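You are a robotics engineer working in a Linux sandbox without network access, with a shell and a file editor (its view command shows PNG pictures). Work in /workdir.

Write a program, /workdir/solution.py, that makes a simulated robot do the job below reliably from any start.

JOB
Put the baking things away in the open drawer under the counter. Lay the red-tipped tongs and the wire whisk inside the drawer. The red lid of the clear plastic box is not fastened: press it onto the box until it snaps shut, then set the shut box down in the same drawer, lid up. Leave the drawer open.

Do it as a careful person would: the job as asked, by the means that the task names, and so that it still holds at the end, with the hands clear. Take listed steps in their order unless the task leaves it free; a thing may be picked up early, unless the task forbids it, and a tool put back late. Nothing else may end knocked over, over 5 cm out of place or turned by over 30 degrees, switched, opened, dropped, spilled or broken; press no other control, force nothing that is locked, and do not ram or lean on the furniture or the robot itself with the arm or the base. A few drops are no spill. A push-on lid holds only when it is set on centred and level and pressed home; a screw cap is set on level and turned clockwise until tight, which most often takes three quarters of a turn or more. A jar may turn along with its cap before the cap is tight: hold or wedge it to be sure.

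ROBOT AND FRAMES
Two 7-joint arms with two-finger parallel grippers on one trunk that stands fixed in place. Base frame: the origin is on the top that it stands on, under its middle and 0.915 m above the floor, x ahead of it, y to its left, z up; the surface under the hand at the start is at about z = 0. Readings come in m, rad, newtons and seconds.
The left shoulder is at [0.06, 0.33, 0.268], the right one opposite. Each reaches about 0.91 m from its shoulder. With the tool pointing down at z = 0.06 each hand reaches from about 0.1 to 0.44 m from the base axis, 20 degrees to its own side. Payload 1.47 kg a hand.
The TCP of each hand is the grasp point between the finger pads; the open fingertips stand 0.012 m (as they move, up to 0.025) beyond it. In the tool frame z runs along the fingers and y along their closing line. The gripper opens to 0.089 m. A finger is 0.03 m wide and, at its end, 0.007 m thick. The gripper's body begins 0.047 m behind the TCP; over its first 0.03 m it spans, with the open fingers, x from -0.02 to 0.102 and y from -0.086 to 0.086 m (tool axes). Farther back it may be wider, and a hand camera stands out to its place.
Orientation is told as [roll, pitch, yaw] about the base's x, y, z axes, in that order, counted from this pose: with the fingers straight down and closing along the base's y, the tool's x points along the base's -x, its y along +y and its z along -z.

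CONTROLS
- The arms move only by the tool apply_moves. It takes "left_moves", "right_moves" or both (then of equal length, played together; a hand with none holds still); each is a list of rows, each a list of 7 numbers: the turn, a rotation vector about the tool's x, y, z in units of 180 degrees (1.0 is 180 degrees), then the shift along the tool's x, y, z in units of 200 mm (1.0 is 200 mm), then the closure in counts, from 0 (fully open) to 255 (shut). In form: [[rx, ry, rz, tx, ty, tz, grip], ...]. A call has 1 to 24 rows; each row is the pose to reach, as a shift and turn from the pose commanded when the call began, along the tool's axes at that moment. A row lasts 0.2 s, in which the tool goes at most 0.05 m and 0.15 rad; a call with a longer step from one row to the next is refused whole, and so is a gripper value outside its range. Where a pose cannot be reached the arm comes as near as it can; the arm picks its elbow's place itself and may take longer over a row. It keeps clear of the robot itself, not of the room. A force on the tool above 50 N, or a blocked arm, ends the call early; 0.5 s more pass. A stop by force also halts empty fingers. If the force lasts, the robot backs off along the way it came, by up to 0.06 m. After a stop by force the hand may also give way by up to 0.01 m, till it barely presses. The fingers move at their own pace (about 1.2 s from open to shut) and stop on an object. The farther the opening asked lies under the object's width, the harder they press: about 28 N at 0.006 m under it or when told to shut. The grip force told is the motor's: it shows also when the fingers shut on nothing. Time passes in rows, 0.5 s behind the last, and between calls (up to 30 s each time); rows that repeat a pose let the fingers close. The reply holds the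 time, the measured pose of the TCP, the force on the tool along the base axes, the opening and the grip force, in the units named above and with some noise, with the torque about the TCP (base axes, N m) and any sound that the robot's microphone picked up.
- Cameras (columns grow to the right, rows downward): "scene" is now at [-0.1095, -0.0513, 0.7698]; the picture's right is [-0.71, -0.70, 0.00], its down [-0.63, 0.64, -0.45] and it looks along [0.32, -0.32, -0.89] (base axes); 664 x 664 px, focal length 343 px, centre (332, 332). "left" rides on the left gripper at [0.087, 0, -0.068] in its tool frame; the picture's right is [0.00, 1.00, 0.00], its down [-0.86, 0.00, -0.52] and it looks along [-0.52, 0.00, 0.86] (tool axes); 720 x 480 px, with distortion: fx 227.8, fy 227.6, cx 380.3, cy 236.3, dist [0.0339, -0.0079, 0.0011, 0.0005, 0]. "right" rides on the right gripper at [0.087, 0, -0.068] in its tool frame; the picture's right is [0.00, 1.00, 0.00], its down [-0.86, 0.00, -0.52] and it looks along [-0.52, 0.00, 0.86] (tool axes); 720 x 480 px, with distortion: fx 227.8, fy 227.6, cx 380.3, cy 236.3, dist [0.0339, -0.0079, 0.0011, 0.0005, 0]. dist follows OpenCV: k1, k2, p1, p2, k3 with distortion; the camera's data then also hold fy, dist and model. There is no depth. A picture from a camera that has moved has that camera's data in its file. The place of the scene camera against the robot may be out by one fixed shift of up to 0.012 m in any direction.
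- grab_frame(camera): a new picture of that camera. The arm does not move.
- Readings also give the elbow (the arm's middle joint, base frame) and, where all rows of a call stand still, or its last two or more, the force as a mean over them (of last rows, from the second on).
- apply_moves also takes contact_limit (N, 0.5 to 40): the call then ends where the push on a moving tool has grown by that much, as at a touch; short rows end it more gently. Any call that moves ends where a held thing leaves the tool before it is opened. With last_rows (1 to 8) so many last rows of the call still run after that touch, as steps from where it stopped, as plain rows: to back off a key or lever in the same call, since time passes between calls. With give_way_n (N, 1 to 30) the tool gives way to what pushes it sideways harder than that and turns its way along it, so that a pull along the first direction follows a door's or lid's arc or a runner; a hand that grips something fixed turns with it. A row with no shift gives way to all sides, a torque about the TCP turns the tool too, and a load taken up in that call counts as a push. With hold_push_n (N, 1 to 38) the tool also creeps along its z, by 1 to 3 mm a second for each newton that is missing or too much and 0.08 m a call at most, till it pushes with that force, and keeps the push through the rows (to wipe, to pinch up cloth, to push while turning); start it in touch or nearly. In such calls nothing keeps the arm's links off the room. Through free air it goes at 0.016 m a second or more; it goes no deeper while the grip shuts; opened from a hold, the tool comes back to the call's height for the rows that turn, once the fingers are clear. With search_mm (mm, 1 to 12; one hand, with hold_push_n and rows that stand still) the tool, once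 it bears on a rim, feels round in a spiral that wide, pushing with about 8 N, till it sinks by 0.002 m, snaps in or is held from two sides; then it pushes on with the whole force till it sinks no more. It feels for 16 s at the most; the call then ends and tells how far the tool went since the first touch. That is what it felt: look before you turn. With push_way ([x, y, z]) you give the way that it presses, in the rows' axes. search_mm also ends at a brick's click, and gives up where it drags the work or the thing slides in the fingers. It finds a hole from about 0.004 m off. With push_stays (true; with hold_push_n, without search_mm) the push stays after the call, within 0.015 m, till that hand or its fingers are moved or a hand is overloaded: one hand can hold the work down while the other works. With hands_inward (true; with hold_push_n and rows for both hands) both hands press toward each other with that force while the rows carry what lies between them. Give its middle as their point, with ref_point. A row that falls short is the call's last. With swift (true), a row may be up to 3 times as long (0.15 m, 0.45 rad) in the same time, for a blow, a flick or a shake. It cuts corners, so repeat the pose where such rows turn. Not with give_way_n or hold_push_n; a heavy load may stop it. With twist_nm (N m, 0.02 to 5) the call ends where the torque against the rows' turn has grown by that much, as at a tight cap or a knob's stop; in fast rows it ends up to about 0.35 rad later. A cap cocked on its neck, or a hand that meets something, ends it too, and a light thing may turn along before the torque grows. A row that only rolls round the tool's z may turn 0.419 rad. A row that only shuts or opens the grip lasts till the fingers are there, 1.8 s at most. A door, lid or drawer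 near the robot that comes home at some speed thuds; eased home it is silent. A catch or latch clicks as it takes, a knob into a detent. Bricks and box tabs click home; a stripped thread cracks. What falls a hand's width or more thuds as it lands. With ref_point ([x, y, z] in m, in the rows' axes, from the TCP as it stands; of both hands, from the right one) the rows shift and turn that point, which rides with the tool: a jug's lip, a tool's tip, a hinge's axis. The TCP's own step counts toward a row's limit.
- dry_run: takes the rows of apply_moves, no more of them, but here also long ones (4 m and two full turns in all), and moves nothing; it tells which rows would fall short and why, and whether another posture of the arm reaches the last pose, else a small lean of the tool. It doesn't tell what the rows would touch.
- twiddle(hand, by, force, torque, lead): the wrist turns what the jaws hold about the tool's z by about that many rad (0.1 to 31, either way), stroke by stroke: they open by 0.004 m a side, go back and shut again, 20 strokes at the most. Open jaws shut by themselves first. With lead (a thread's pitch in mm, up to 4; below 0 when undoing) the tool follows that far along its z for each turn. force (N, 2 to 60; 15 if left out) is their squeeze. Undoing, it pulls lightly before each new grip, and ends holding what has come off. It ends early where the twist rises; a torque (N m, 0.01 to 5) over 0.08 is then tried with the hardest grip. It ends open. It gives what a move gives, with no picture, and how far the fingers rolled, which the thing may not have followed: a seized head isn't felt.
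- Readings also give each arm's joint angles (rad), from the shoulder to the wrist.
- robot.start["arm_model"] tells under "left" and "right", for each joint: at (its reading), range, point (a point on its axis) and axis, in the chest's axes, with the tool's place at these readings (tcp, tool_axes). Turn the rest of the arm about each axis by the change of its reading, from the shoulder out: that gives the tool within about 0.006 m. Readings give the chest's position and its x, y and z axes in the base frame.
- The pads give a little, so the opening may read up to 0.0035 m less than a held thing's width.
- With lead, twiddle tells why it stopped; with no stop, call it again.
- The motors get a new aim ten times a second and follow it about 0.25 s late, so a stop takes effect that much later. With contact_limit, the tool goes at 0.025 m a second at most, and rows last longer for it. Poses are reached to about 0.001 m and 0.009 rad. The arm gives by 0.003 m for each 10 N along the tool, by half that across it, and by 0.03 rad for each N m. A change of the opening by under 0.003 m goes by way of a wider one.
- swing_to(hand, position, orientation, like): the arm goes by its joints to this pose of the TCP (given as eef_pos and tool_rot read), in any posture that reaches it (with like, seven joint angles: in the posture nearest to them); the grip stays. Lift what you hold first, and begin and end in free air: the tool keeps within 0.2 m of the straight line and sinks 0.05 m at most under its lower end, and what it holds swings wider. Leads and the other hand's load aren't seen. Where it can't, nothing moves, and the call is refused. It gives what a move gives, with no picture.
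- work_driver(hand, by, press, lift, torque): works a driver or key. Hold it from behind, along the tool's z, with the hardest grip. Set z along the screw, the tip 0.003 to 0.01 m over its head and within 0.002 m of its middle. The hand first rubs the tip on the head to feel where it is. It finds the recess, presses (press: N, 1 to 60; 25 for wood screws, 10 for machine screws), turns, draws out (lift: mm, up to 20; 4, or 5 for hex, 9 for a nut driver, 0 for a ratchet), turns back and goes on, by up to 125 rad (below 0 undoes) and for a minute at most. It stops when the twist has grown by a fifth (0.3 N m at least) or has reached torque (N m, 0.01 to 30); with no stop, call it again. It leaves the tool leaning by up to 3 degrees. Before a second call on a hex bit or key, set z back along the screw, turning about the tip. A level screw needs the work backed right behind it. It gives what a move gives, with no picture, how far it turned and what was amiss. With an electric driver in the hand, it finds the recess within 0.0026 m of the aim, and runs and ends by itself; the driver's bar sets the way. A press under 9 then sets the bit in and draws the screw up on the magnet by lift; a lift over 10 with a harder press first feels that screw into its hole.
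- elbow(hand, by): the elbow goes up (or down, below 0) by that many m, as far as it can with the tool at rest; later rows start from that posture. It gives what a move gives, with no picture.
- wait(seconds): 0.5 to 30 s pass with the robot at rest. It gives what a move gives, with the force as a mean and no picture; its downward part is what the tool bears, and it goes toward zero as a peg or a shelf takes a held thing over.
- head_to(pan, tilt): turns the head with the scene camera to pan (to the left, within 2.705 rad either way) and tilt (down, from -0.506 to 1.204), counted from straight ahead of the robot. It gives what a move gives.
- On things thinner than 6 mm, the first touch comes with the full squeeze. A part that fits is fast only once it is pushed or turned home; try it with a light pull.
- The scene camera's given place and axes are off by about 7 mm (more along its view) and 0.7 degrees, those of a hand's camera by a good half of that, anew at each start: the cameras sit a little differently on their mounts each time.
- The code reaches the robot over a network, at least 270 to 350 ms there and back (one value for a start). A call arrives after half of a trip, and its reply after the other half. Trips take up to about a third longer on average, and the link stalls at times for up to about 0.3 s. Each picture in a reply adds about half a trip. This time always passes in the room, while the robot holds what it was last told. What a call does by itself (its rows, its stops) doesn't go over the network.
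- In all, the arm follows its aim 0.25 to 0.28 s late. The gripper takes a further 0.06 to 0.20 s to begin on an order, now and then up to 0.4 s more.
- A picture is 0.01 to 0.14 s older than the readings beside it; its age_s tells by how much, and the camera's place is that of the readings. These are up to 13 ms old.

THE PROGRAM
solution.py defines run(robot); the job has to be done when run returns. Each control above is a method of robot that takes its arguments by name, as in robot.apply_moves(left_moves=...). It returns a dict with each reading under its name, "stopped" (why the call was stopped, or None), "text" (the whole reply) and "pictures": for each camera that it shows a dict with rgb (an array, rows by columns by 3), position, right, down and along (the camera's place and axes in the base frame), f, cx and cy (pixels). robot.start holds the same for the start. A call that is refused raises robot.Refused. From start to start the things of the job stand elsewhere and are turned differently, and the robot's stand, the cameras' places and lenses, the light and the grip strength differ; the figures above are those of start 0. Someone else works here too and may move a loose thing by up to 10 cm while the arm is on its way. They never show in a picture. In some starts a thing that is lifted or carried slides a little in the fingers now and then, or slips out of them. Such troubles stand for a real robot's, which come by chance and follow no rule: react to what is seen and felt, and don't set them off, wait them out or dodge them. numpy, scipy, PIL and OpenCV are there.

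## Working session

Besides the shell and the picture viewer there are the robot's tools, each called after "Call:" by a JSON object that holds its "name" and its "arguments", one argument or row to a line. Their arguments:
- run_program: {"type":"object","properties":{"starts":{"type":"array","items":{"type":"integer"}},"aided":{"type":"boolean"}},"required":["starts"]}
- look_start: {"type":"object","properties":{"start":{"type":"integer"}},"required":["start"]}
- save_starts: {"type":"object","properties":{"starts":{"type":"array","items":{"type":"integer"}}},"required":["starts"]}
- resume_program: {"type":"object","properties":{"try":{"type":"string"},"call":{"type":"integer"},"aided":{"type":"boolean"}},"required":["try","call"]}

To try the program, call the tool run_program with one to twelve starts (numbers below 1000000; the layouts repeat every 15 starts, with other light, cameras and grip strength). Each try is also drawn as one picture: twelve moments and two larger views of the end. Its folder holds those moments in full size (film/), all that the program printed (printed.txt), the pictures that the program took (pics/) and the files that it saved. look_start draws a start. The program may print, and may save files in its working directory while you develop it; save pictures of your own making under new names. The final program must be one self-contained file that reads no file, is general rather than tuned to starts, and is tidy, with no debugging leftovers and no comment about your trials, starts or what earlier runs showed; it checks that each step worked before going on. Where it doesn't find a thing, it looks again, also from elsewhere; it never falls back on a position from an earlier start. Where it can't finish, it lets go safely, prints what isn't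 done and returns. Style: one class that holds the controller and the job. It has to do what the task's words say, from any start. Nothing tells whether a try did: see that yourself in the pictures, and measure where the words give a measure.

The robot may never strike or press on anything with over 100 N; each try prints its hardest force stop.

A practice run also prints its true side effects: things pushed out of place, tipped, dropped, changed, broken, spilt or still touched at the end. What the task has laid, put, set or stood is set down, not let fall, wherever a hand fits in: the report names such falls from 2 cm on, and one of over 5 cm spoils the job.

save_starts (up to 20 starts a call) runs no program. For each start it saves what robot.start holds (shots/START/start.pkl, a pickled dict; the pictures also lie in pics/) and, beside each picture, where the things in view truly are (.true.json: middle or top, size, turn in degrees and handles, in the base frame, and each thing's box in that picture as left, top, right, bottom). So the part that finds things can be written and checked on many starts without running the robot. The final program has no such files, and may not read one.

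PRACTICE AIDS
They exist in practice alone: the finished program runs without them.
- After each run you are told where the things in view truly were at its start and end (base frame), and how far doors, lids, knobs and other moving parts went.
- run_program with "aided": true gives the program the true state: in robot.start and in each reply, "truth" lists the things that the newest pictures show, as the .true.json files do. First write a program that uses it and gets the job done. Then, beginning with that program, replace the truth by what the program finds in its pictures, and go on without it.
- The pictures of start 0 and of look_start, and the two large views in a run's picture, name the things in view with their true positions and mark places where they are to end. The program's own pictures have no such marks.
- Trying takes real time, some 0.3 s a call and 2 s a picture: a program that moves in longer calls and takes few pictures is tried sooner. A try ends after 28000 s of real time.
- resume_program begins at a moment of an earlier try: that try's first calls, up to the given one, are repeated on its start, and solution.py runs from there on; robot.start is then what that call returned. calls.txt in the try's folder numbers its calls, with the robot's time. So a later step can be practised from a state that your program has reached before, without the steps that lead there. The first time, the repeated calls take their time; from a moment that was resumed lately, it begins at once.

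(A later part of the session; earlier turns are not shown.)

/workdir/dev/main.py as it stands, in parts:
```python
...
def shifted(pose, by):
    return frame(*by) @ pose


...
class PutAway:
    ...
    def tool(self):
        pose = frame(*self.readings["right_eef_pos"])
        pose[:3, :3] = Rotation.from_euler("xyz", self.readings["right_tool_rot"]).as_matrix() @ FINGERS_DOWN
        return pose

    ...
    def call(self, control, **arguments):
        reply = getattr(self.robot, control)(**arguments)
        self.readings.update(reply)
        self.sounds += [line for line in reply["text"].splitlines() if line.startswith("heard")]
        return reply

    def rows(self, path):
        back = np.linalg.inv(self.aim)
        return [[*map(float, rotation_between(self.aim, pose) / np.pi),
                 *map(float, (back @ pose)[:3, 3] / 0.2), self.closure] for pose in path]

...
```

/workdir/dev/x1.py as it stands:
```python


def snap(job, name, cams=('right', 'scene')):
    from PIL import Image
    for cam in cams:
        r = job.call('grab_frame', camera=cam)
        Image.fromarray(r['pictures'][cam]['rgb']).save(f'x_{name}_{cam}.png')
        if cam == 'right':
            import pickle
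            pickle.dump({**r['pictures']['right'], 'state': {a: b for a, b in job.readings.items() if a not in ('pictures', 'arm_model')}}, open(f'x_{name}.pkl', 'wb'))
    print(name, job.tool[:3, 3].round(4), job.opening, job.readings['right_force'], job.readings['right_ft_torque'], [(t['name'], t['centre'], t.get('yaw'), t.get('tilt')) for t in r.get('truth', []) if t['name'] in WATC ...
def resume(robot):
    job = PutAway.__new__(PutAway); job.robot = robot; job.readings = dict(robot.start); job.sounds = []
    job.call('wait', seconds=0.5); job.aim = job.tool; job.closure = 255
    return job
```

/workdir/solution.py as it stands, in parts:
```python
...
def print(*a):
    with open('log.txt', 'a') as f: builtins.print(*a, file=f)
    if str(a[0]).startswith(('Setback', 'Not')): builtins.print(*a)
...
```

```bash
cd /workdir; cut -c1-260 runs/013_start7/log.txt | head -70
```

```text
[18s] survey_room drawer [ 0.7121 -0.4584] edge -0.411 tongs(-0.006,-0.468,0.00,191)0.98 whisk(0.112,-0.697,0.00,75)0.91 box(0.221,-0.018,0.00,90)0.82 cpu 8
[30s] locate v5 tongs (-0.004,-0.468,0.00,191) 0.99 err(2,2,0)
[40s] plan tongs #0 hold [-0.015  0.     0.032] side -0 lean 30 sway 0 lift 0.075 shares [np.float64(-0.0), np.float64(1.0)] turn -11 to (0.472,-0.573,-0.12,180)
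   confirm v6 tongs 0.87 shift [2. 2. 0.] err(-0,0,0)
[51s] feel free z 0.0313 short 0.9 w 0.0680 q [-2.15 -0.34 -0.19  3.06  0.31  0.87 -2.77]
[54s] take width 0.0129 q [-2.2 -0.3 -0.2  3.1  0.3  0.9 -2.8]
[61s] follow fell short [ 0.2639 -0.4877  0.1068] q [-1.34 -0.81  0.45  3.09  1.1   0.93 -1.93]
[63s] follow fell short [ 0.2648 -0.4872  0.1062] q [-1.34 -0.8   0.45  3.09  1.1   0.93 -1.93]
[64s] follow fell short [ 0.2648 -0.4869  0.1048] q [-1.33 -0.8   0.45  3.09  1.11  0.92 -1.94]
[64s] feel touch z 0.1048 short 81.2 w 0.0129 q [-1.33 -0.8   0.45  3.09  1.11  0.92 -1.94]
[65s] follow fell short [ 0.2647 -0.487   0.1048] q [-1.33 -0.8   0.45  3.09  1.11  0.92 -1.94]
[65s] feel touch z 0.1048 short 81.2 w 0.0129 q [-1.33 -0.8   0.45  3.09  1.11  0.92 -1.94]
[66s] follow fell short [ 0.2647 -0.487   0.1048] q [-1.33 -0.8   0.45  3.09  1.11  0.92 -1.94]
[66s] feel touch z 0.1048 short 81.2 w 0.0129 q [-1.33 -0.8   0.45  3.09  1.11  0.92 -1.94]
Setback while trying to lay the tongs in the drawer: the way of the tongs into the drawer was blocked.
[67s] follow fell short [ 0.2647 -0.487   0.1048] q [-1.33 -0.8   0.45  3.09  1.11  0.92 -1.94]
[67s] feel touch z 0.1048 short 84.8 w 0.0129 q [-1.33 -0.8   0.45  3.09  1.11  0.92 -1.94]
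[68s] follow fell short [ 0.2647 -0.487   0.1048] q [-1.33 -0.8   0.45  3.09  1.11  0.92 -1.94]
[68s] feel touch z 0.1048 short 84.8 w 0.0129 q [-1.33 -0.8   0.45  3.09  1.11  0.92 -1.94]
[69s] follow fell short [ 0.2647 -0.487   0.1048] q [-1.33 -0.8   0.45  3.09  1.11  0.92 -1.94]
[69s] feel touch z 0.1048 short 84.8 w 0.0129 q [-1.33 -0.8   0.45  3.09  1.11  0.92 -1.94]
Setback while trying to lay the tongs in the drawer: the tongs could not be seen from close by.
Setback while trying to lay the tongs in the drawer: the tongs could not be seen from close by.
[455s] locate v66 tongs (0.330,-0.445,-0.16,185) 0.68 err(-48,-35,0) cpu 38
[455s] plan tongs None of 93
[467s] locate v67 whisk (0.114,-0.697,0.00,76) 0.89 err(-1,-1,1)
[473s] plan whisk #0 hold [-0.055  0.     0.027] side -0 lean 0 sway 0 lift 0.040 shares [np.float64(0.0), np.float64(1.0)] turn 26 to (0.617,-0.423,-0.12,102)
   confirm v68 whisk 0.81 shift [2. 0. 0.] err(-1,-3,1)
[484s] feel free z 0.0269 short 1.2 w 0.0497 q [-1.45  0.24 -0.01  2.42  0.    0.48  0.35]
[486s] take width 0.0199 q [-1.5  0.2 -0.   2.4  0.   0.5  0.3]
[498s] feel touch z -0.1298 short 6.8 w 0.0199 q [-0.5   1.05  0.27  1.6  -0.45  0.56  1.39]
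[509s] locate v69 whisk (0.619,-0.415,-0.16,103) 0.87 err(5,-4,2)
[516s] locate v70 box (0.220,-0.021,0.00,90) 0.91 err(-1,0,0)
   confirm v71 box 0.93 shift [-1.  2.  0.] err(1,1,0)
   ! apply_moves stopped in row 4 (right hand): the force on the tool changed by as much as was asked; the commanded pose now lies on the row's line, as far along as the tool got ['heard: snap'] [ 0.2185 -0.0188  0.0769]
[525s] feel touch z 0.0769 short 9.9 w 0.0887 q [ 1.02 -0.12  0.08  2.67  0.01  0.59  1.09]
[529s] follow fell short [ 0.2199 -0.0224  0.1623] q [ 1.01 -0.33  0.08  2.58  0.03  0.89  1.07]
[531s] locate v72 box (0.219,-0.019,0.00,90) 0.84 err(-0,2,-0)
   confirm v73 box 0.87 shift [0. 1. 0.] err(0,1,0)
[540s] feel touch z 0.0762 short 9.2 w 0.0890 q [ 1.03 -0.11  0.07  2.66  0.02  0.59  1.08]
[548s] locate v74 box (0.215,-0.019,0.00,128) 0.88 err(-0,1,-0)
[548s] plan box None of 1
   confirm v75 box 0.87 shift [-1.  1.  0.] err(1,1,-0)
[557s] feel touch z 0.0762 short 9.2 w 0.0888 q [ 1.12 -0.12 -0.    2.68 -0.    0.58  0.46]
[563s] locate v76 box (0.217,-0.018,0.00,130) 0.88 err(0,1,-0)
[563s] plan box None of 1
   confirm v77 box 0.86 shift [0. 0. 0.] err(0,0,-0)
[572s] feel touch z 0.0761 short 9.1 w 0.0887 q [ 1.02 -0.12  0.08  2.67  0.02  0.59  0.39]
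[579s] locate v78 box (0.216,-0.018,0.00,130) 0.87 err(-1,1,-0)
[579s] plan box None of 1
   confirm v79 box 0.85 shift [0. 0. 0.] err(-1,0,-0)
[588s] feel touch z 0.0761 short 9.1 w 0.0887 q [ 1.02 -0.12  0.09  2.67  0.02  0.59  0.4 ]
Setback while trying to set the box in the drawer: there is no way to take the box.
[594s] locate v80 box (0.217,-0.018,0.00,130) 0.88 err(-0,1,-0)
[594s] plan box None of 1
   confirm v81 box 0.86 shift [-1. -0. -0.] err(-0,1,-0)
[603s] feel touch z 0.0762 short 9.2 w 0.0890 q [ 1.02 -0.12  0.09  2.67  0.02  0.59  0.4 ]
[609s] locate v82 box (0.217,-0.017,0.00,130) 0.88 err(-0,0,-0)
[609s] plan box None of 1
   confirm v83 box 0.87 shift [-1. -0.  0.] err(0,1,0)
[618s] feel touch z 0.0761 short 9.1 w 0.0888 q [ 1.02 -0.11  0.09  2.66  0.02  0.59  0.39]
[624s] locate v84 box (0.218,-0.016,0.00,130) 0.88 err(-1,1,-0)
[624s] plan box None of 1
   confirm v85 box 0.87 shift [-1.  0.  0.] err(0,1,0)
[633s] feel touch z 0.0764 short 9.4 w 0.0888 q [ 1.02 -0.11  0.09  2.66  0.02  0.59  0.4 ]
[640s] locate v86 box (0.217,-0.016,0.00,130) 0.87 err(-0,0,-0)
[640s] plan box None of 1
   confirm v87 box 0.87 shift [-1.  0.  0.] err(0,0,0)
[649s] feel touch z 0.0763 short 9.3 w 0.0888 q [ 1.05 -0.11  0.06  2.66  0.01  0.59  0.4 ]
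Setback while trying to set the box in the drawer: there is no way to take the box.
```

View /workdir/runs/013_start7/film.png

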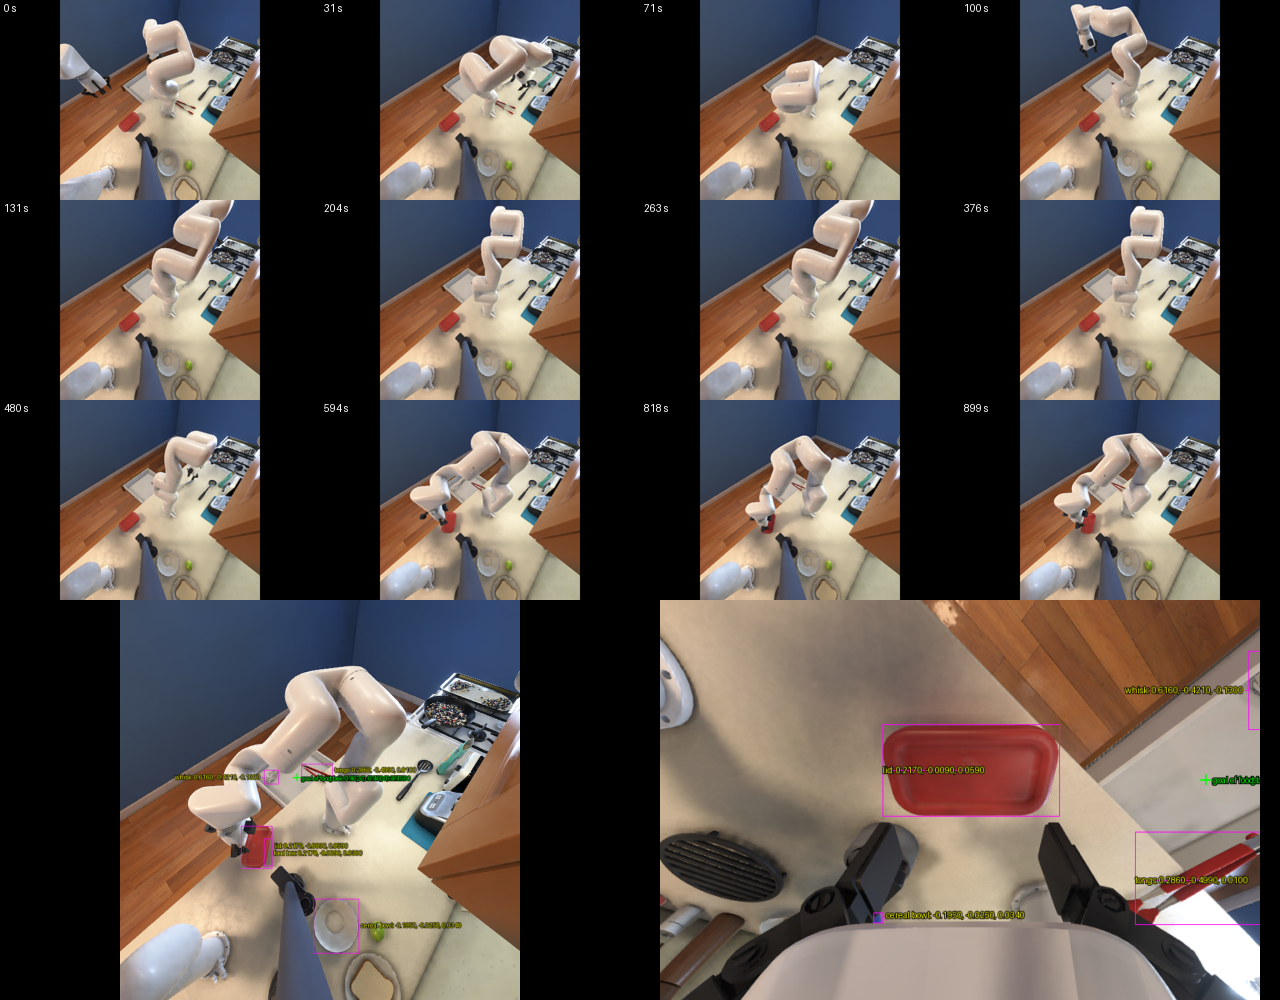

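```bash
cd /workdir; sed -n 14,34p runs/013_start7/calls.txt | cut -c1-330; ls runs/013_start7 | head -8; for s in 2 4 9 11 12 13; do echo == $s; grep -v "confirm\|locate\|fell short" runs/013_start$s/log.txt | sed 's/np.float64//g' | cut -c1-210; done
```

```text
14 41.1 s dry_run
15 43.0 s apply_moves
16 44.9 s apply_moves
17 45.2 s grab_frame
18 46.8 s apply_moves
19 51.0 s apply_moves
20 54.0 s apply_moves
21 59.7 s apply_moves
22 60.8 s apply_moves
23 62.6 s apply_moves
24 63.7 s apply_moves
25 64.8 s apply_moves
26 65.9 s apply_moves
27 67.0 s apply_moves
28 68.1 s apply_moves
29 69.2 s apply_moves
30 71.4 s apply_moves
31 72.9 s apply_moves
32 75.0 s apply_moves
33 78.1 s swing_to
34 78.4 s grab_frame
calls.txt
film
film.png
log.txt
pics
printed.txt
solution.py
v01.pkl
== 2
[18s] survey_room drawer [ 0.7074 -0.4573] edge -0.405 tongs(-0.035,-0.570,0.00,346)0.92 whisk(0.099,-0.662,0.00,181)0.81 box(0.217,-0.017,0.00,90)0.85 cpu 8
[36s] plan tongs #0 hold [-0.025  0.     0.027] side 180 lean 0 sway 0 lift 0.075 shares [(-0.0), (1.0)] turn -166 to (0.467,-0.572,-0.12,180)
[46s] feel free z 0.0280 short 1.6 w 0.0680 q [-1.89 -0.21 -0.2   2.97 -0.11  0.38 -1.74]
[50s] take width 0.0128 q [-1.9 -0.2 -0.2  3.  -0.1  0.4 -1.7]
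[66s] feel touch z -0.1285 short 8.0 w 0.0128 q [-2.8  -1.17  2.3   1.92  1.34  0.78  1.81]
[86s] plan whisk #0 hold [-0.055  0.     0.027] side -0 lean 0 sway 0 lift 0.040 shares [(-0.0), (1.0)] turn -78 to (0.612,-0.422,-0.12,102)
[97s] feel free z 0.0277 short 0.9 w 0.0503 q [-1.21  0.03 -0.09  2.71  0.01  0.4  -1.31]
[99s] take width 0.0201 q [-1.2  0.  -0.1  2.7  0.   0.4 -1.3]
   ! apply_moves stopped in row 14 (right hand): the held thing left the tool; the commanded pose is now the measured one [] [ 0.3172 -0.5453  0.0662]
Setback while trying to lay the whisk in the drawer: the whisk slipped out of the fingers.
[122s] plan whisk #0 hold [-0.055  0.     0.027] side -0 lean 0 sway 0 lift 0.040 shares [(-0.0), (1.0)] turn -81 to (0.612,-0.422,-0.12,102)
[133s] feel free z 0.0281 short 0.7 w 0.0496 q [-0.94 -0.07 -0.07  2.83 -0.01  0.38 -1.04]
[135s] take width 0.0199 q [-0.9 -0.1 -0.1  2.8 -0.   0.4 -1. ]
[147s] feel touch z -0.1278 short 8.8 w 0.0199 q [-0.34  1.    0.09  1.64 -0.16  0.5   1.21]
   ! apply_moves stopped in row 4 (right hand): the force on the tool changed by as much as was asked; the commanded pose now lies on the row's line, as far along as the tool got ['heard: snap'] [ 0.2177 -0.018
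[171s] feel touch z 0.0766 short 9.6 w 0.0890 q [ 1.03 -0.12  0.07  2.67  0.01  0.59  1.09]
[189s] feel touch z 0.0761 short 9.2 w 0.0886 q [ 1.03 -0.11  0.08  2.66  0.01  0.59  1.09]
[201s] plan box #0 hold [0.053 0.    0.024] side -0 lean 70 sway 0 lift 0.020 shares [(0.0), (1.0)] turn 3 to (0.409,-0.357,-0.12,-50)
[209s] feel free z 0.0243 short 0.7 w 0.0889 q [ 0.32  0.48 -0.01  2.48  1.17  1.29 -2.97]
[211s] take width 0.0784 q [ 0.3  0.5 -0.   2.5  1.2  1.3 -3. ]
[222s] feel touch z -0.1321 short 7.5 w 0.0784 q [-0.43  1.42 -0.03  1.12  0.44  1.78 -2.91]
== 4
[17s] survey_room drawer [ 0.66  -0.463] edge -0.411 tongs(-0.047,-0.485,0.00,157)0.98 whisk(0.110,-0.770,0.00,352)0.87 box(0.169,-0.022,0.00,90)0.86 cpu 8
[39s] plan tongs #0 hold [-0.04   0.     0.031] side 180 lean 42 sway 0 lift 0.040 shares [(0.0), (1.0)] turn 23 to (0.420,-0.578,-0.12,180)
[50s] feel free z 0.0307 short 1.0 w 0.0679 q [-1.28 -0.1  -0.07  2.93 -0.74  0.95  2.84]
[54s] take width 0.0128 q [-1.3 -0.1 -0.1  2.9 -0.7  1.   2.8]
[66s] feel touch z -0.1245 short 8.4 w 0.0128 q [-0.44  1.18  0.03  1.3  -0.31  1.37  2.9 ]
[93s] plan whisk #0 hold [-0.055  0.     0.027] side 180 lean 0 sway 0 lift 0.040 shares [(0.0), (1.0)] turn 109 to (0.565,-0.428,-0.12,462)
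[104s] feel free z 0.0276 short 0.2 w 0.0498 q [-1.37  0.28 -0.16  2.36  0.09  0.51 -1.47]
[106s] take width 0.0200 q [-1.4  0.3 -0.2  2.4  0.1  0.5 -1.5]
[120s] feel touch z -0.1276 short 8.9 w 0.0200 q [-0.44  0.92  0.14  1.85 -0.29  0.4  -1.87]
   ! apply_moves stopped in row 4 (right hand): the force on the tool changed by as much as was asked; the commanded pose now lies on the row's line, as far along as the tool got ['heard: snap'] [ 0.1688 -0.019
[145s] feel touch z 0.0768 short 9.8 w 0.0889 q [ 1.19 -0.18  0.05  2.73  0.01  0.59  1.23]
[162s] feel touch z 0.0762 short 9.2 w 0.0889 q [ 1.21 -0.18  0.02  2.74  0.01  0.58  1.22]
[175s] plan box #0 hold [0.053 0.    0.024] side -0 lean 70 sway 0 lift 0.020 shares [(-0.0), (1.0)] turn -2 to (0.362,-0.363,-0.12,-50)
[182s] feel free z 0.0246 short 0.7 w 0.0889 q [ 0.24  0.45  0.15  2.58  1.15  1.21 -3.  ]
[184s] take width 0.0787 q [ 0.2  0.4  0.2  2.6  1.2  1.2 -3. ]
[195s] feel touch z -0.1315 short 8.1 w 0.0787 q [-0.53  1.3   0.07  1.38  0.31  1.64 -2.93]
== 9
[14s] survey_room drawer [ 0.7068 -0.4621] edge -0.404 tongs(0.116,-0.517,0.00,5)0.97 whisk(0.101,-0.854,0.00,151)0.94 box(0.216,-0.019,0.00,90)0.90 cpu 9
[36s] plan tongs #0 hold [-0.015  0.     0.032] side -0 lean 30 sway 0 lift 0.040 shares [(0.0), (1.0)] turn 176 to (0.466,-0.576,-0.12,180)
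[46s] feel touch z 0.0461 short 16.4 w 0.0683 q [-0.92 -0.32  0.    2.99 -0.58  0.87  2.62]
Setback while trying to lay the tongs in the drawer: the hand met something at the tongs.
[72s] plan tongs #0 hold [-0.025  0.     0.027] side 180 lean 0 sway 0 lift 0.040 shares [(-0.0), (1.0)] turn -187 to (0.466,-0.576,-0.12,-180)
[82s] feel free z 0.0273 short 0.5 w 0.0681 q [-1.16 -0.29 -0.1   3.05 -0.08  0.38 -1.32]
[84s] take width 0.0127 q [-1.2 -0.3 -0.1  3.1 -0.1  0.4 -1.3]
[100s] feel touch z -0.1288 short 7.7 w 0.0127 q [-0.6   0.84  0.06  2.03 -0.17  0.28  2.75]
[120s] plan whisk #0 hold [-0.055  0.     0.027] side -0 lean 0 sway 0 lift 0.040 shares [(-0.0), (1.0)] turn -48 to (0.612,-0.427,-0.12,102)
[130s] feel free z 0.0263 short 1.3 w 0.0495 q [-1.39  0.57 -0.03  1.88  0.02  0.7  -0.92]
[132s] take width 0.0202 q [-1.4  0.6 -0.   1.9  0.   0.7 -0.9]
[146s] feel touch z -0.1302 short 6.4 w 0.0202 q [-0.42  1.02  0.16  1.63 -0.29  0.52  1.28]
   ! apply_moves stopped in row 4 (right hand): the force on the tool changed by as much as was asked; the commanded pose now lies on the row's line, as far along as the tool got ['heard: snap'] [ 0.2174 -0.019
[171s] feel touch z 0.0772 short 10.2 w 0.0889 q [ 1.03 -0.12  0.07  2.67  0.01  0.59  1.1 ]
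[187s] feel touch z 0.0773 short 10.4 w 0.0886 q [ 1.02 -0.12  0.08  2.66  0.01  0.59  1.1 ]
[200s] plan box #0 hold [0.053 0.    0.024] side -0 lean 70 sway 0 lift 0.020 shares [(0.0), (1.0)] turn 2 to (0.409,-0.361,-0.12,-50)
[207s] feel free z 0.0247 short 0.7 w 0.0884 q [ 0.29  0.49  0.01  2.47  1.16  1.29 -2.96]
[209s] take width 0.0784 q [ 0.3  0.5  0.   2.5  1.2  1.3 -3. ]
[220s] feel touch z -0.1316 short 8.0 w 0.0784 q [-0.43  1.43 -0.03  1.1   0.43  1.79 -2.91]
== 11
[16s] survey_room drawer [ 0.7092 -0.4577] edge -0.412 tongs(0.019,-0.490,0.00,188)0.97 whisk(0.094,-0.660,0.00,181)0.95 box(0.218,-0.020,0.00,90)0.83 cpu 8
[35s] reachable NO legs 1
[42s] plan tongs #1 hold [-0.015  0.     0.032] side -0 lean 30 sway 0 lift 0.075 shares [(-0.0), (1.0)] turn -8 to (0.470,-0.575,-0.12,180)
[53s] feel free z 0.0315 short 1.0 w 0.0682 q [-1.99 -0.33 -0.18  3.06  0.45  0.82 -2.67]
[56s] take width 0.0129 q [-2.  -0.3 -0.1  3.1  0.5  0.8 -2.7]
   ! apply_moves stopped in row 15 (right hand): the held thing left the tool; the commanded pose is now the measured one [] [ 0.1621 -0.5448  0.1051]
Setback while trying to lay the tongs in the drawer: the tongs slipped out of the fingers.
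[79s] plan tongs #0 hold [-0.029  0.     0.031] side 180 lean 15 sway 0 lift 0.075 shares [(-0.0), (1.0)] turn -14 to (0.470,-0.575,-0.12,181)
[90s] feel free z 0.0303 short 0.7 w 0.0677 q [-1.39 -0.27  0.04  3.02 -0.6   0.46  2.09]
[92s] take width 0.0130 q [-1.4 -0.3  0.   3.  -0.6  0.5  2.1]
[104s] feel touch z -0.1240 short 9.5 w 0.0130 q [-0.53  0.92  0.06  1.76 -0.27  0.72  2.87]
[126s] plan whisk #0 hold [-0.055  0.     0.027] side -0 lean 0 sway 0 lift 0.040 shares [(-0.0), (1.0)] turn -78 to (0.614,-0.424,-0.12,102)
[136s] feel free z 0.0274 short 0.7 w 0.0492 q [-1.21  0.04 -0.09  2.7   0.01  0.4  -1.31]
[139s] take width 0.0200 q [-1.2  0.  -0.1  2.7  0.   0.4 -1.3]
[151s] feel touch z -0.1291 short 7.5 w 0.0200 q [-0.42  1.02  0.17  1.63 -0.29  0.52  1.28]
   ! apply_moves stopped in row 4 (right hand): the force on the tool changed by as much as was asked; the commanded pose now lies on the row's line, as far along as the tool got ['heard: snap'] [ 0.2186 -0.020
[176s] feel touch z 0.0768 short 9.8 w 0.0887 q [ 1.03 -0.12  0.07  2.67  0.02  0.59  1.08]
[191s] feel touch z 0.0761 short 9.1 w 0.0887 q [ 1.03 -0.12  0.07  2.67  0.02  0.59  1.08]
[204s] plan box #0 hold [0.053 0.    0.024] side -0 lean 70 sway 0 lift 0.020 shares [(-0.0), (1.0)] turn -2 to (0.410,-0.360,-0.12,-50)
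[211s] feel free z 0.0249 short 1.1 w 0.0891 q [ 0.22  0.5   0.11  2.45  1.08  1.26 -2.93]
[213s] take width 0.0791 q [ 0.2  0.5  0.1  2.4  1.1  1.3 -2.9]
[224s] feel touch z -0.1318 short 7.8 w 0.0779 q [-0.45  1.44  0.    1.08  0.4   1.8  -2.89]
== 12
[16s] survey_room drawer [ 0.7113 -0.4585] edge -0.411 tongs(0.080,-0.491,0.00,180)0.97 whisk(0.140,-0.802,0.00,114)0.87 box(0.219,-0.018,0.00,90)0.84 cpu 8
[38s] plan tongs #0 hold [-0.035  0.     0.032] side 180 lean 30 sway 0 lift 0.040 shares [(-0.0), (1.0)] turn -1 to (0.471,-0.574,-0.12,180)
[48s] feel free z 0.0311 short 0.7 w 0.0682 q [-0.83 -0.28  0.01  3.01 -0.51  0.85  2.74]
[50s] take width 0.0000 q [-0.8 -0.3  0.   3.  -0.5  0.8  2.7]
Setback while trying to lay the tongs in the drawer: the fingers shut beside the tongs.
[76s] plan tongs #0 hold [-0.025  0.     0.027] side -0 lean 0 sway 0 lift 0.040 shares [(0.0), (1.0)] turn 33 to (0.471,-0.574,-0.12,180)
[86s] feel free z 0.0283 short 1.0 w 0.0681 q [-1.48 -0.26 -0.02  3.02 -0.01  0.38 -0.91]
[90s] take width 0.0130 q [-1.5 -0.3 -0.   3.  -0.   0.4 -0.9]
[102s] feel touch z -0.1276 short 8.9 w 0.0130 q [-0.84  0.88  0.28  1.98 -0.64  0.37 -0.06]
[119s] plan whisk #0 hold [-0.055  0.     0.027] side -0 lean 0 sway 0 lift 0.040 shares [(-0.0), (1.0)] turn -12 to (0.616,-0.424,-0.12,102)
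[130s] feel free z 0.0261 short 2.0 w 0.0497 q [-1.33  0.47 -0.06  2.06  0.04  0.62 -0.25]
[132s] take width 0.0200 q [-1.3  0.5 -0.1  2.1  0.   0.6 -0.2]
[144s] feel touch z -0.1301 short 6.5 w 0.0200 q [-0.44  1.03  0.19  1.61 -0.33  0.53  1.31]
[169s] feel touch z 0.0774 short 10.5 w 0.0889 q [ 1.02 -0.12  0.08  2.66  0.01  0.59  1.09]
   ! apply_moves None ['heard: snap'] [ 0.2201 -0.0166  0.0754]
[185s] feel touch z 0.0763 short 9.4 w 0.0887 q [ 1.03 -0.11  0.07  2.66  0.01  0.59  1.08]
[197s] plan box #0 hold [0.053 0.    0.024] side -0 lean 70 sway 0 lift 0.020 shares [(0.0), (1.0)] turn 1 to (0.413,-0.359,-0.12,-50)
[205s] feel free z 0.0236 short 2.0 w 0.0887 q [ 0.19  0.5   0.13  2.47  1.12  1.24 -2.94]
[207s] take width 0.0783 q [ 0.2  0.5  0.1  2.5  1.1  1.2 -2.9]
[217s] feel touch z -0.1327 short 6.8 w 0.0783 q [-0.44  1.44 -0.01  1.08  0.42  1.8  -2.9 ]
== 13
[14s] survey_room drawer [ 0.7121 -0.4612] edge -0.410 tongs(0.091,-0.482,0.00,22)0.96 whisk(0.093,-0.662,0.00,180)0.95 box(0.220,-0.019,0.00,89)0.84 cpu 9
[37s] plan tongs #0 hold [-0.035  0.     0.032] side 180 lean 30 sway 0 lift 0.075 shares [(-0.0), (-0.0)] turn -202 to (0.472,-0.575,-0.12,-180)
[48s] feel free z 0.0316 short 0.8 w 0.0680 q [-1.85 -0.28 -0.12  3.01  0.45  0.84 -2.72]
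[51s] take width 0.0128 q [-1.9 -0.3 -0.1  3.   0.5  0.8 -2.7]
[73s] feel touch z -0.1244 short 8.0 w 0.0128 q [-2.84 -1.6   1.98  1.31  1.05  1.48  2.25]
[94s] plan whisk #0 hold [-0.055  0.     0.027] side -0 lean 0 sway 0 lift 0.040 shares [(-0.0), (1.0)] turn -78 to (0.617,-0.426,-0.12,102)
[106s] feel free z 0.0274 short 0.5 w 0.0500 q [-1.21  0.04 -0.08  2.7   0.01  0.41 -1.28]
[108s] take width 0.0199 q [-1.2  0.  -0.1  2.7  0.   0.4 -1.3]
[120s] feel touch z -0.1292 short 7.3 w 0.0199 q [-0.41  1.03  0.16  1.61 -0.28  0.53  1.28]
   ! apply_moves stopped in row 4 (right hand): the force on the tool changed by as much as was asked; the commanded pose now lies on the row's line, as far along as the tool got ['heard: snap'] [ 0.2205 -0.019
[146s] feel touch z 0.0769 short 10.0 w 0.0886 q [ 1.03 -0.12  0.07  2.67  0.01  0.59  1.1 ]
[164s] feel touch z 0.0761 short 9.1 w 0.0889 q [ 1.03 -0.11  0.07  2.67  0.02  0.59  1.09]
[177s] plan box #0 hold [0.053 0.    0.024] side -0 lean 70 sway 0 lift 0.070 shares [(0.0), (1.0)] turn 3 to (0.415,-0.360,-0.12,-50)
[185s] feel free z 0.0248 short 0.8 w 0.0890 q [ 0.17  0.49  0.14  2.48  1.14  1.23 -2.94]
[187s] take width 0.0783 q [ 0.2  0.5  0.1  2.5  1.1  1.2 -2.9]
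[198s] feel touch z -0.1314 short 8.2 w 0.0783 q [-0.38  1.44 -0.11  1.07  0.51  1.82 -2.94]
```

```bash
cd /workdir; cat dev/main.py dev/x1.py > solution.py; cat >> solution.py <<'EOF'
def run(robot):
    print(robot.start['text'][:900])
    job = resume(robot)
    for d in ((0.03,0,0),(-0.03,0,0),(0,-0.03,0),(0,0.03,0),(0,0,0.03),(0,0,-0.03),(0,-0.03,-0.03)):
        print(d, robot.dry_run(right_moves=job.rows([shifted(job.aim, d)]))['text'][:400])
    r = job.call('apply_moves', right_moves=job.rows([shifted(job.aim, (0,-0.03,0))])); print(r['text'][:300], job.tool[:3,3], job.joints)
    r = job.call('elbow', hand='right', by=0.1); print(r['text'][:300], job.tool[:3,3], job.joints)
EOF
```

```text
(no output)
```

Call:
{"name": "resume_program", "arguments": {
  "try": "013_start7",
  "call": 22
}}

```text
start 7: the program ran to its end; ended at 67 s after 10 calls; force stops 0; side effects: tongs is still touched; tongs/arm is still touched; picture: runs/014_start7/film.png
truly, at the start (base frame, m): tongs middle [0.001, -0.481, 0.015], turned -169.0 degrees; narrow cupboard drawer inside top [0.462, -0.46, -0.156], turned 90.0 degrees; whisk middle [0.114, -0.696, 0.027], turned 75.0 degrees; food box middle [0.22, -0.02, 0.03], turned 90.0 degrees; lid middle [0.22, -0.02, 0.061], turned 90.0 degrees; narrow cupboard drawer middle [0.528, -0.46, -0.137], slid to 0.475 (shut 0.0, open 0.475)
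truly, at the end (base frame, m): tongs middle [0.249, -0.519, 0.088], turned -176.0 degrees; narrow cupboard drawer inside top [0.462, -0.46, -0.156], turned 90.0 degrees; whisk middle [0.114, -0.696, 0.027], turned 75.0 degrees; food box middle [0.22, -0.02, 0.03], turned 90.0 degrees; narrow cupboard drawer middle [0.528, -0.46, -0.137], slid to 0.475 (shut 0.0, open 0.475)
truly, parts that move: narrow cupboard drawer slides from 0 (shut) to 475 (open) mm: 475 at the start, 475 to 475 on the way, 475 at the end; blender power key slides from 0 (shut) to 2 (open) mm: -0 at the start, -0 to -0 on the way, -0 at the end; blender pulse key slides from 0 (shut) to 2 (open) mm: -0 at the start, -0 to -0 on the way, -0 at the end; browning dial turns from 0 (shut) to 240 (open) degrees: 100 at the start, 100 to 100 on the way, 100 at the end
time_s: 60.8
left_eef_pos: [0.44, 0.3802, 0.3199]
left_tool_rot: [-0.002, 0.002, 0.997]
left_force: [0.8, -0.2, 0.4]
left_ft_torque: [0.02, 0.05, -0.03]
left_grip_width: 0.0887
left_finger_force: 0.1
left_joint angles: [-0.091, -0.326, -0.037, 2.108, -0.009, 1.358, -2.267]
left_elbow: [0.0165, 0.3264, 0.5639]
right_eef_pos: [0.2637, -0.4879, 0.107]
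right_tool_rot: [0.003, 0.525, -2.946]
right_force: [-0.5, 0.6, -1.4]
right_ft_torque: [0.01, -0.07, -0.01]
right_grip_width: 0.0126
right_finger_force: 26.7
right_joint angles: [-1.339, -0.806, 0.447, 3.086, 1.098, 0.934, -1.932]
right_elbow: [0.0406, -0.1506, 0.5046]
right hand out of reach, approached as far as the arm can: row 1 (row 1: the arm would meet the robot's body; short by 0.009 m and 0.0 rad)
right joints allow a turn about the tool's z of: [0.0, -0.698]
chest position: [0.0001, -0.0001, 0.268]
chest axes: [[1.0, 0.0, 0.0], [0.0,
(0.03, 0, 0) every row is in reach
(-0.03, 0, 0) right hand would fall short: row 1 (row 1: the arm would meet the robot's body; short by 0.023 m and 0.0 rad; another posture of the arm reaches the last pose)
(0, -0.03, 0) every row is in reach
(0, 0.03, 0) right hand would fall short: row 1 (row 1: the arm would meet the robot's body; short by 0.03 m and 0.0 rad; another posture of the arm reaches the last pose)
(0, 0, 0.03) every row is in reach
(0, 0, -0.03) right hand would fall short: row 1 (row 1: the arm would meet the robot's body; short by 0.029 m and 0.0 rad; another posture of the arm reaches the last pose)
(0, -0.03, -0.03) every row is in reach
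time_s: 65.7
left_eef_pos: [0.4399, 0.3804, 0.3199]
left_tool_rot: [-0.003, 0.002, 0.997]
left_force: [0.2, -0.1, -0.1]
left_ft_torque: [0.01, -0.04, 0.0]
left_grip_width: 0.0887
left_finger_force: 0.1
left_joint angles: [-0.091, -0.326, -0.037, 2.108, -0.009, 1.358, -2.267]
left_elbow: [0.0165, 0.3 [ 0.2633 -0.5188  0.1061] [-1.41  -0.62   0.415  2.991  1.065  0.869 -2.023]
time_s: 67.0
left_eef_pos: [0.44, 0.3803, 0.3199]
left_tool_rot: [-0.002, 0.002, 0.998]
left_force: [-0.5, 0.1, -0.2]
left_ft_torque: [0.01, -0.03, 0.01]
left_grip_width: 0.0887
left_finger_force: 0.1
left_joint angles: [-0.091, -0.326, -0.037, 2.108, -0.009, 1.36, -2.267]
left_elbow: [0.0165, 0.326 [ 0.2633 -0.5177  0.1055] [-1.269 -0.6    0.276  3.005  0.997  0.798 -1.972]
```

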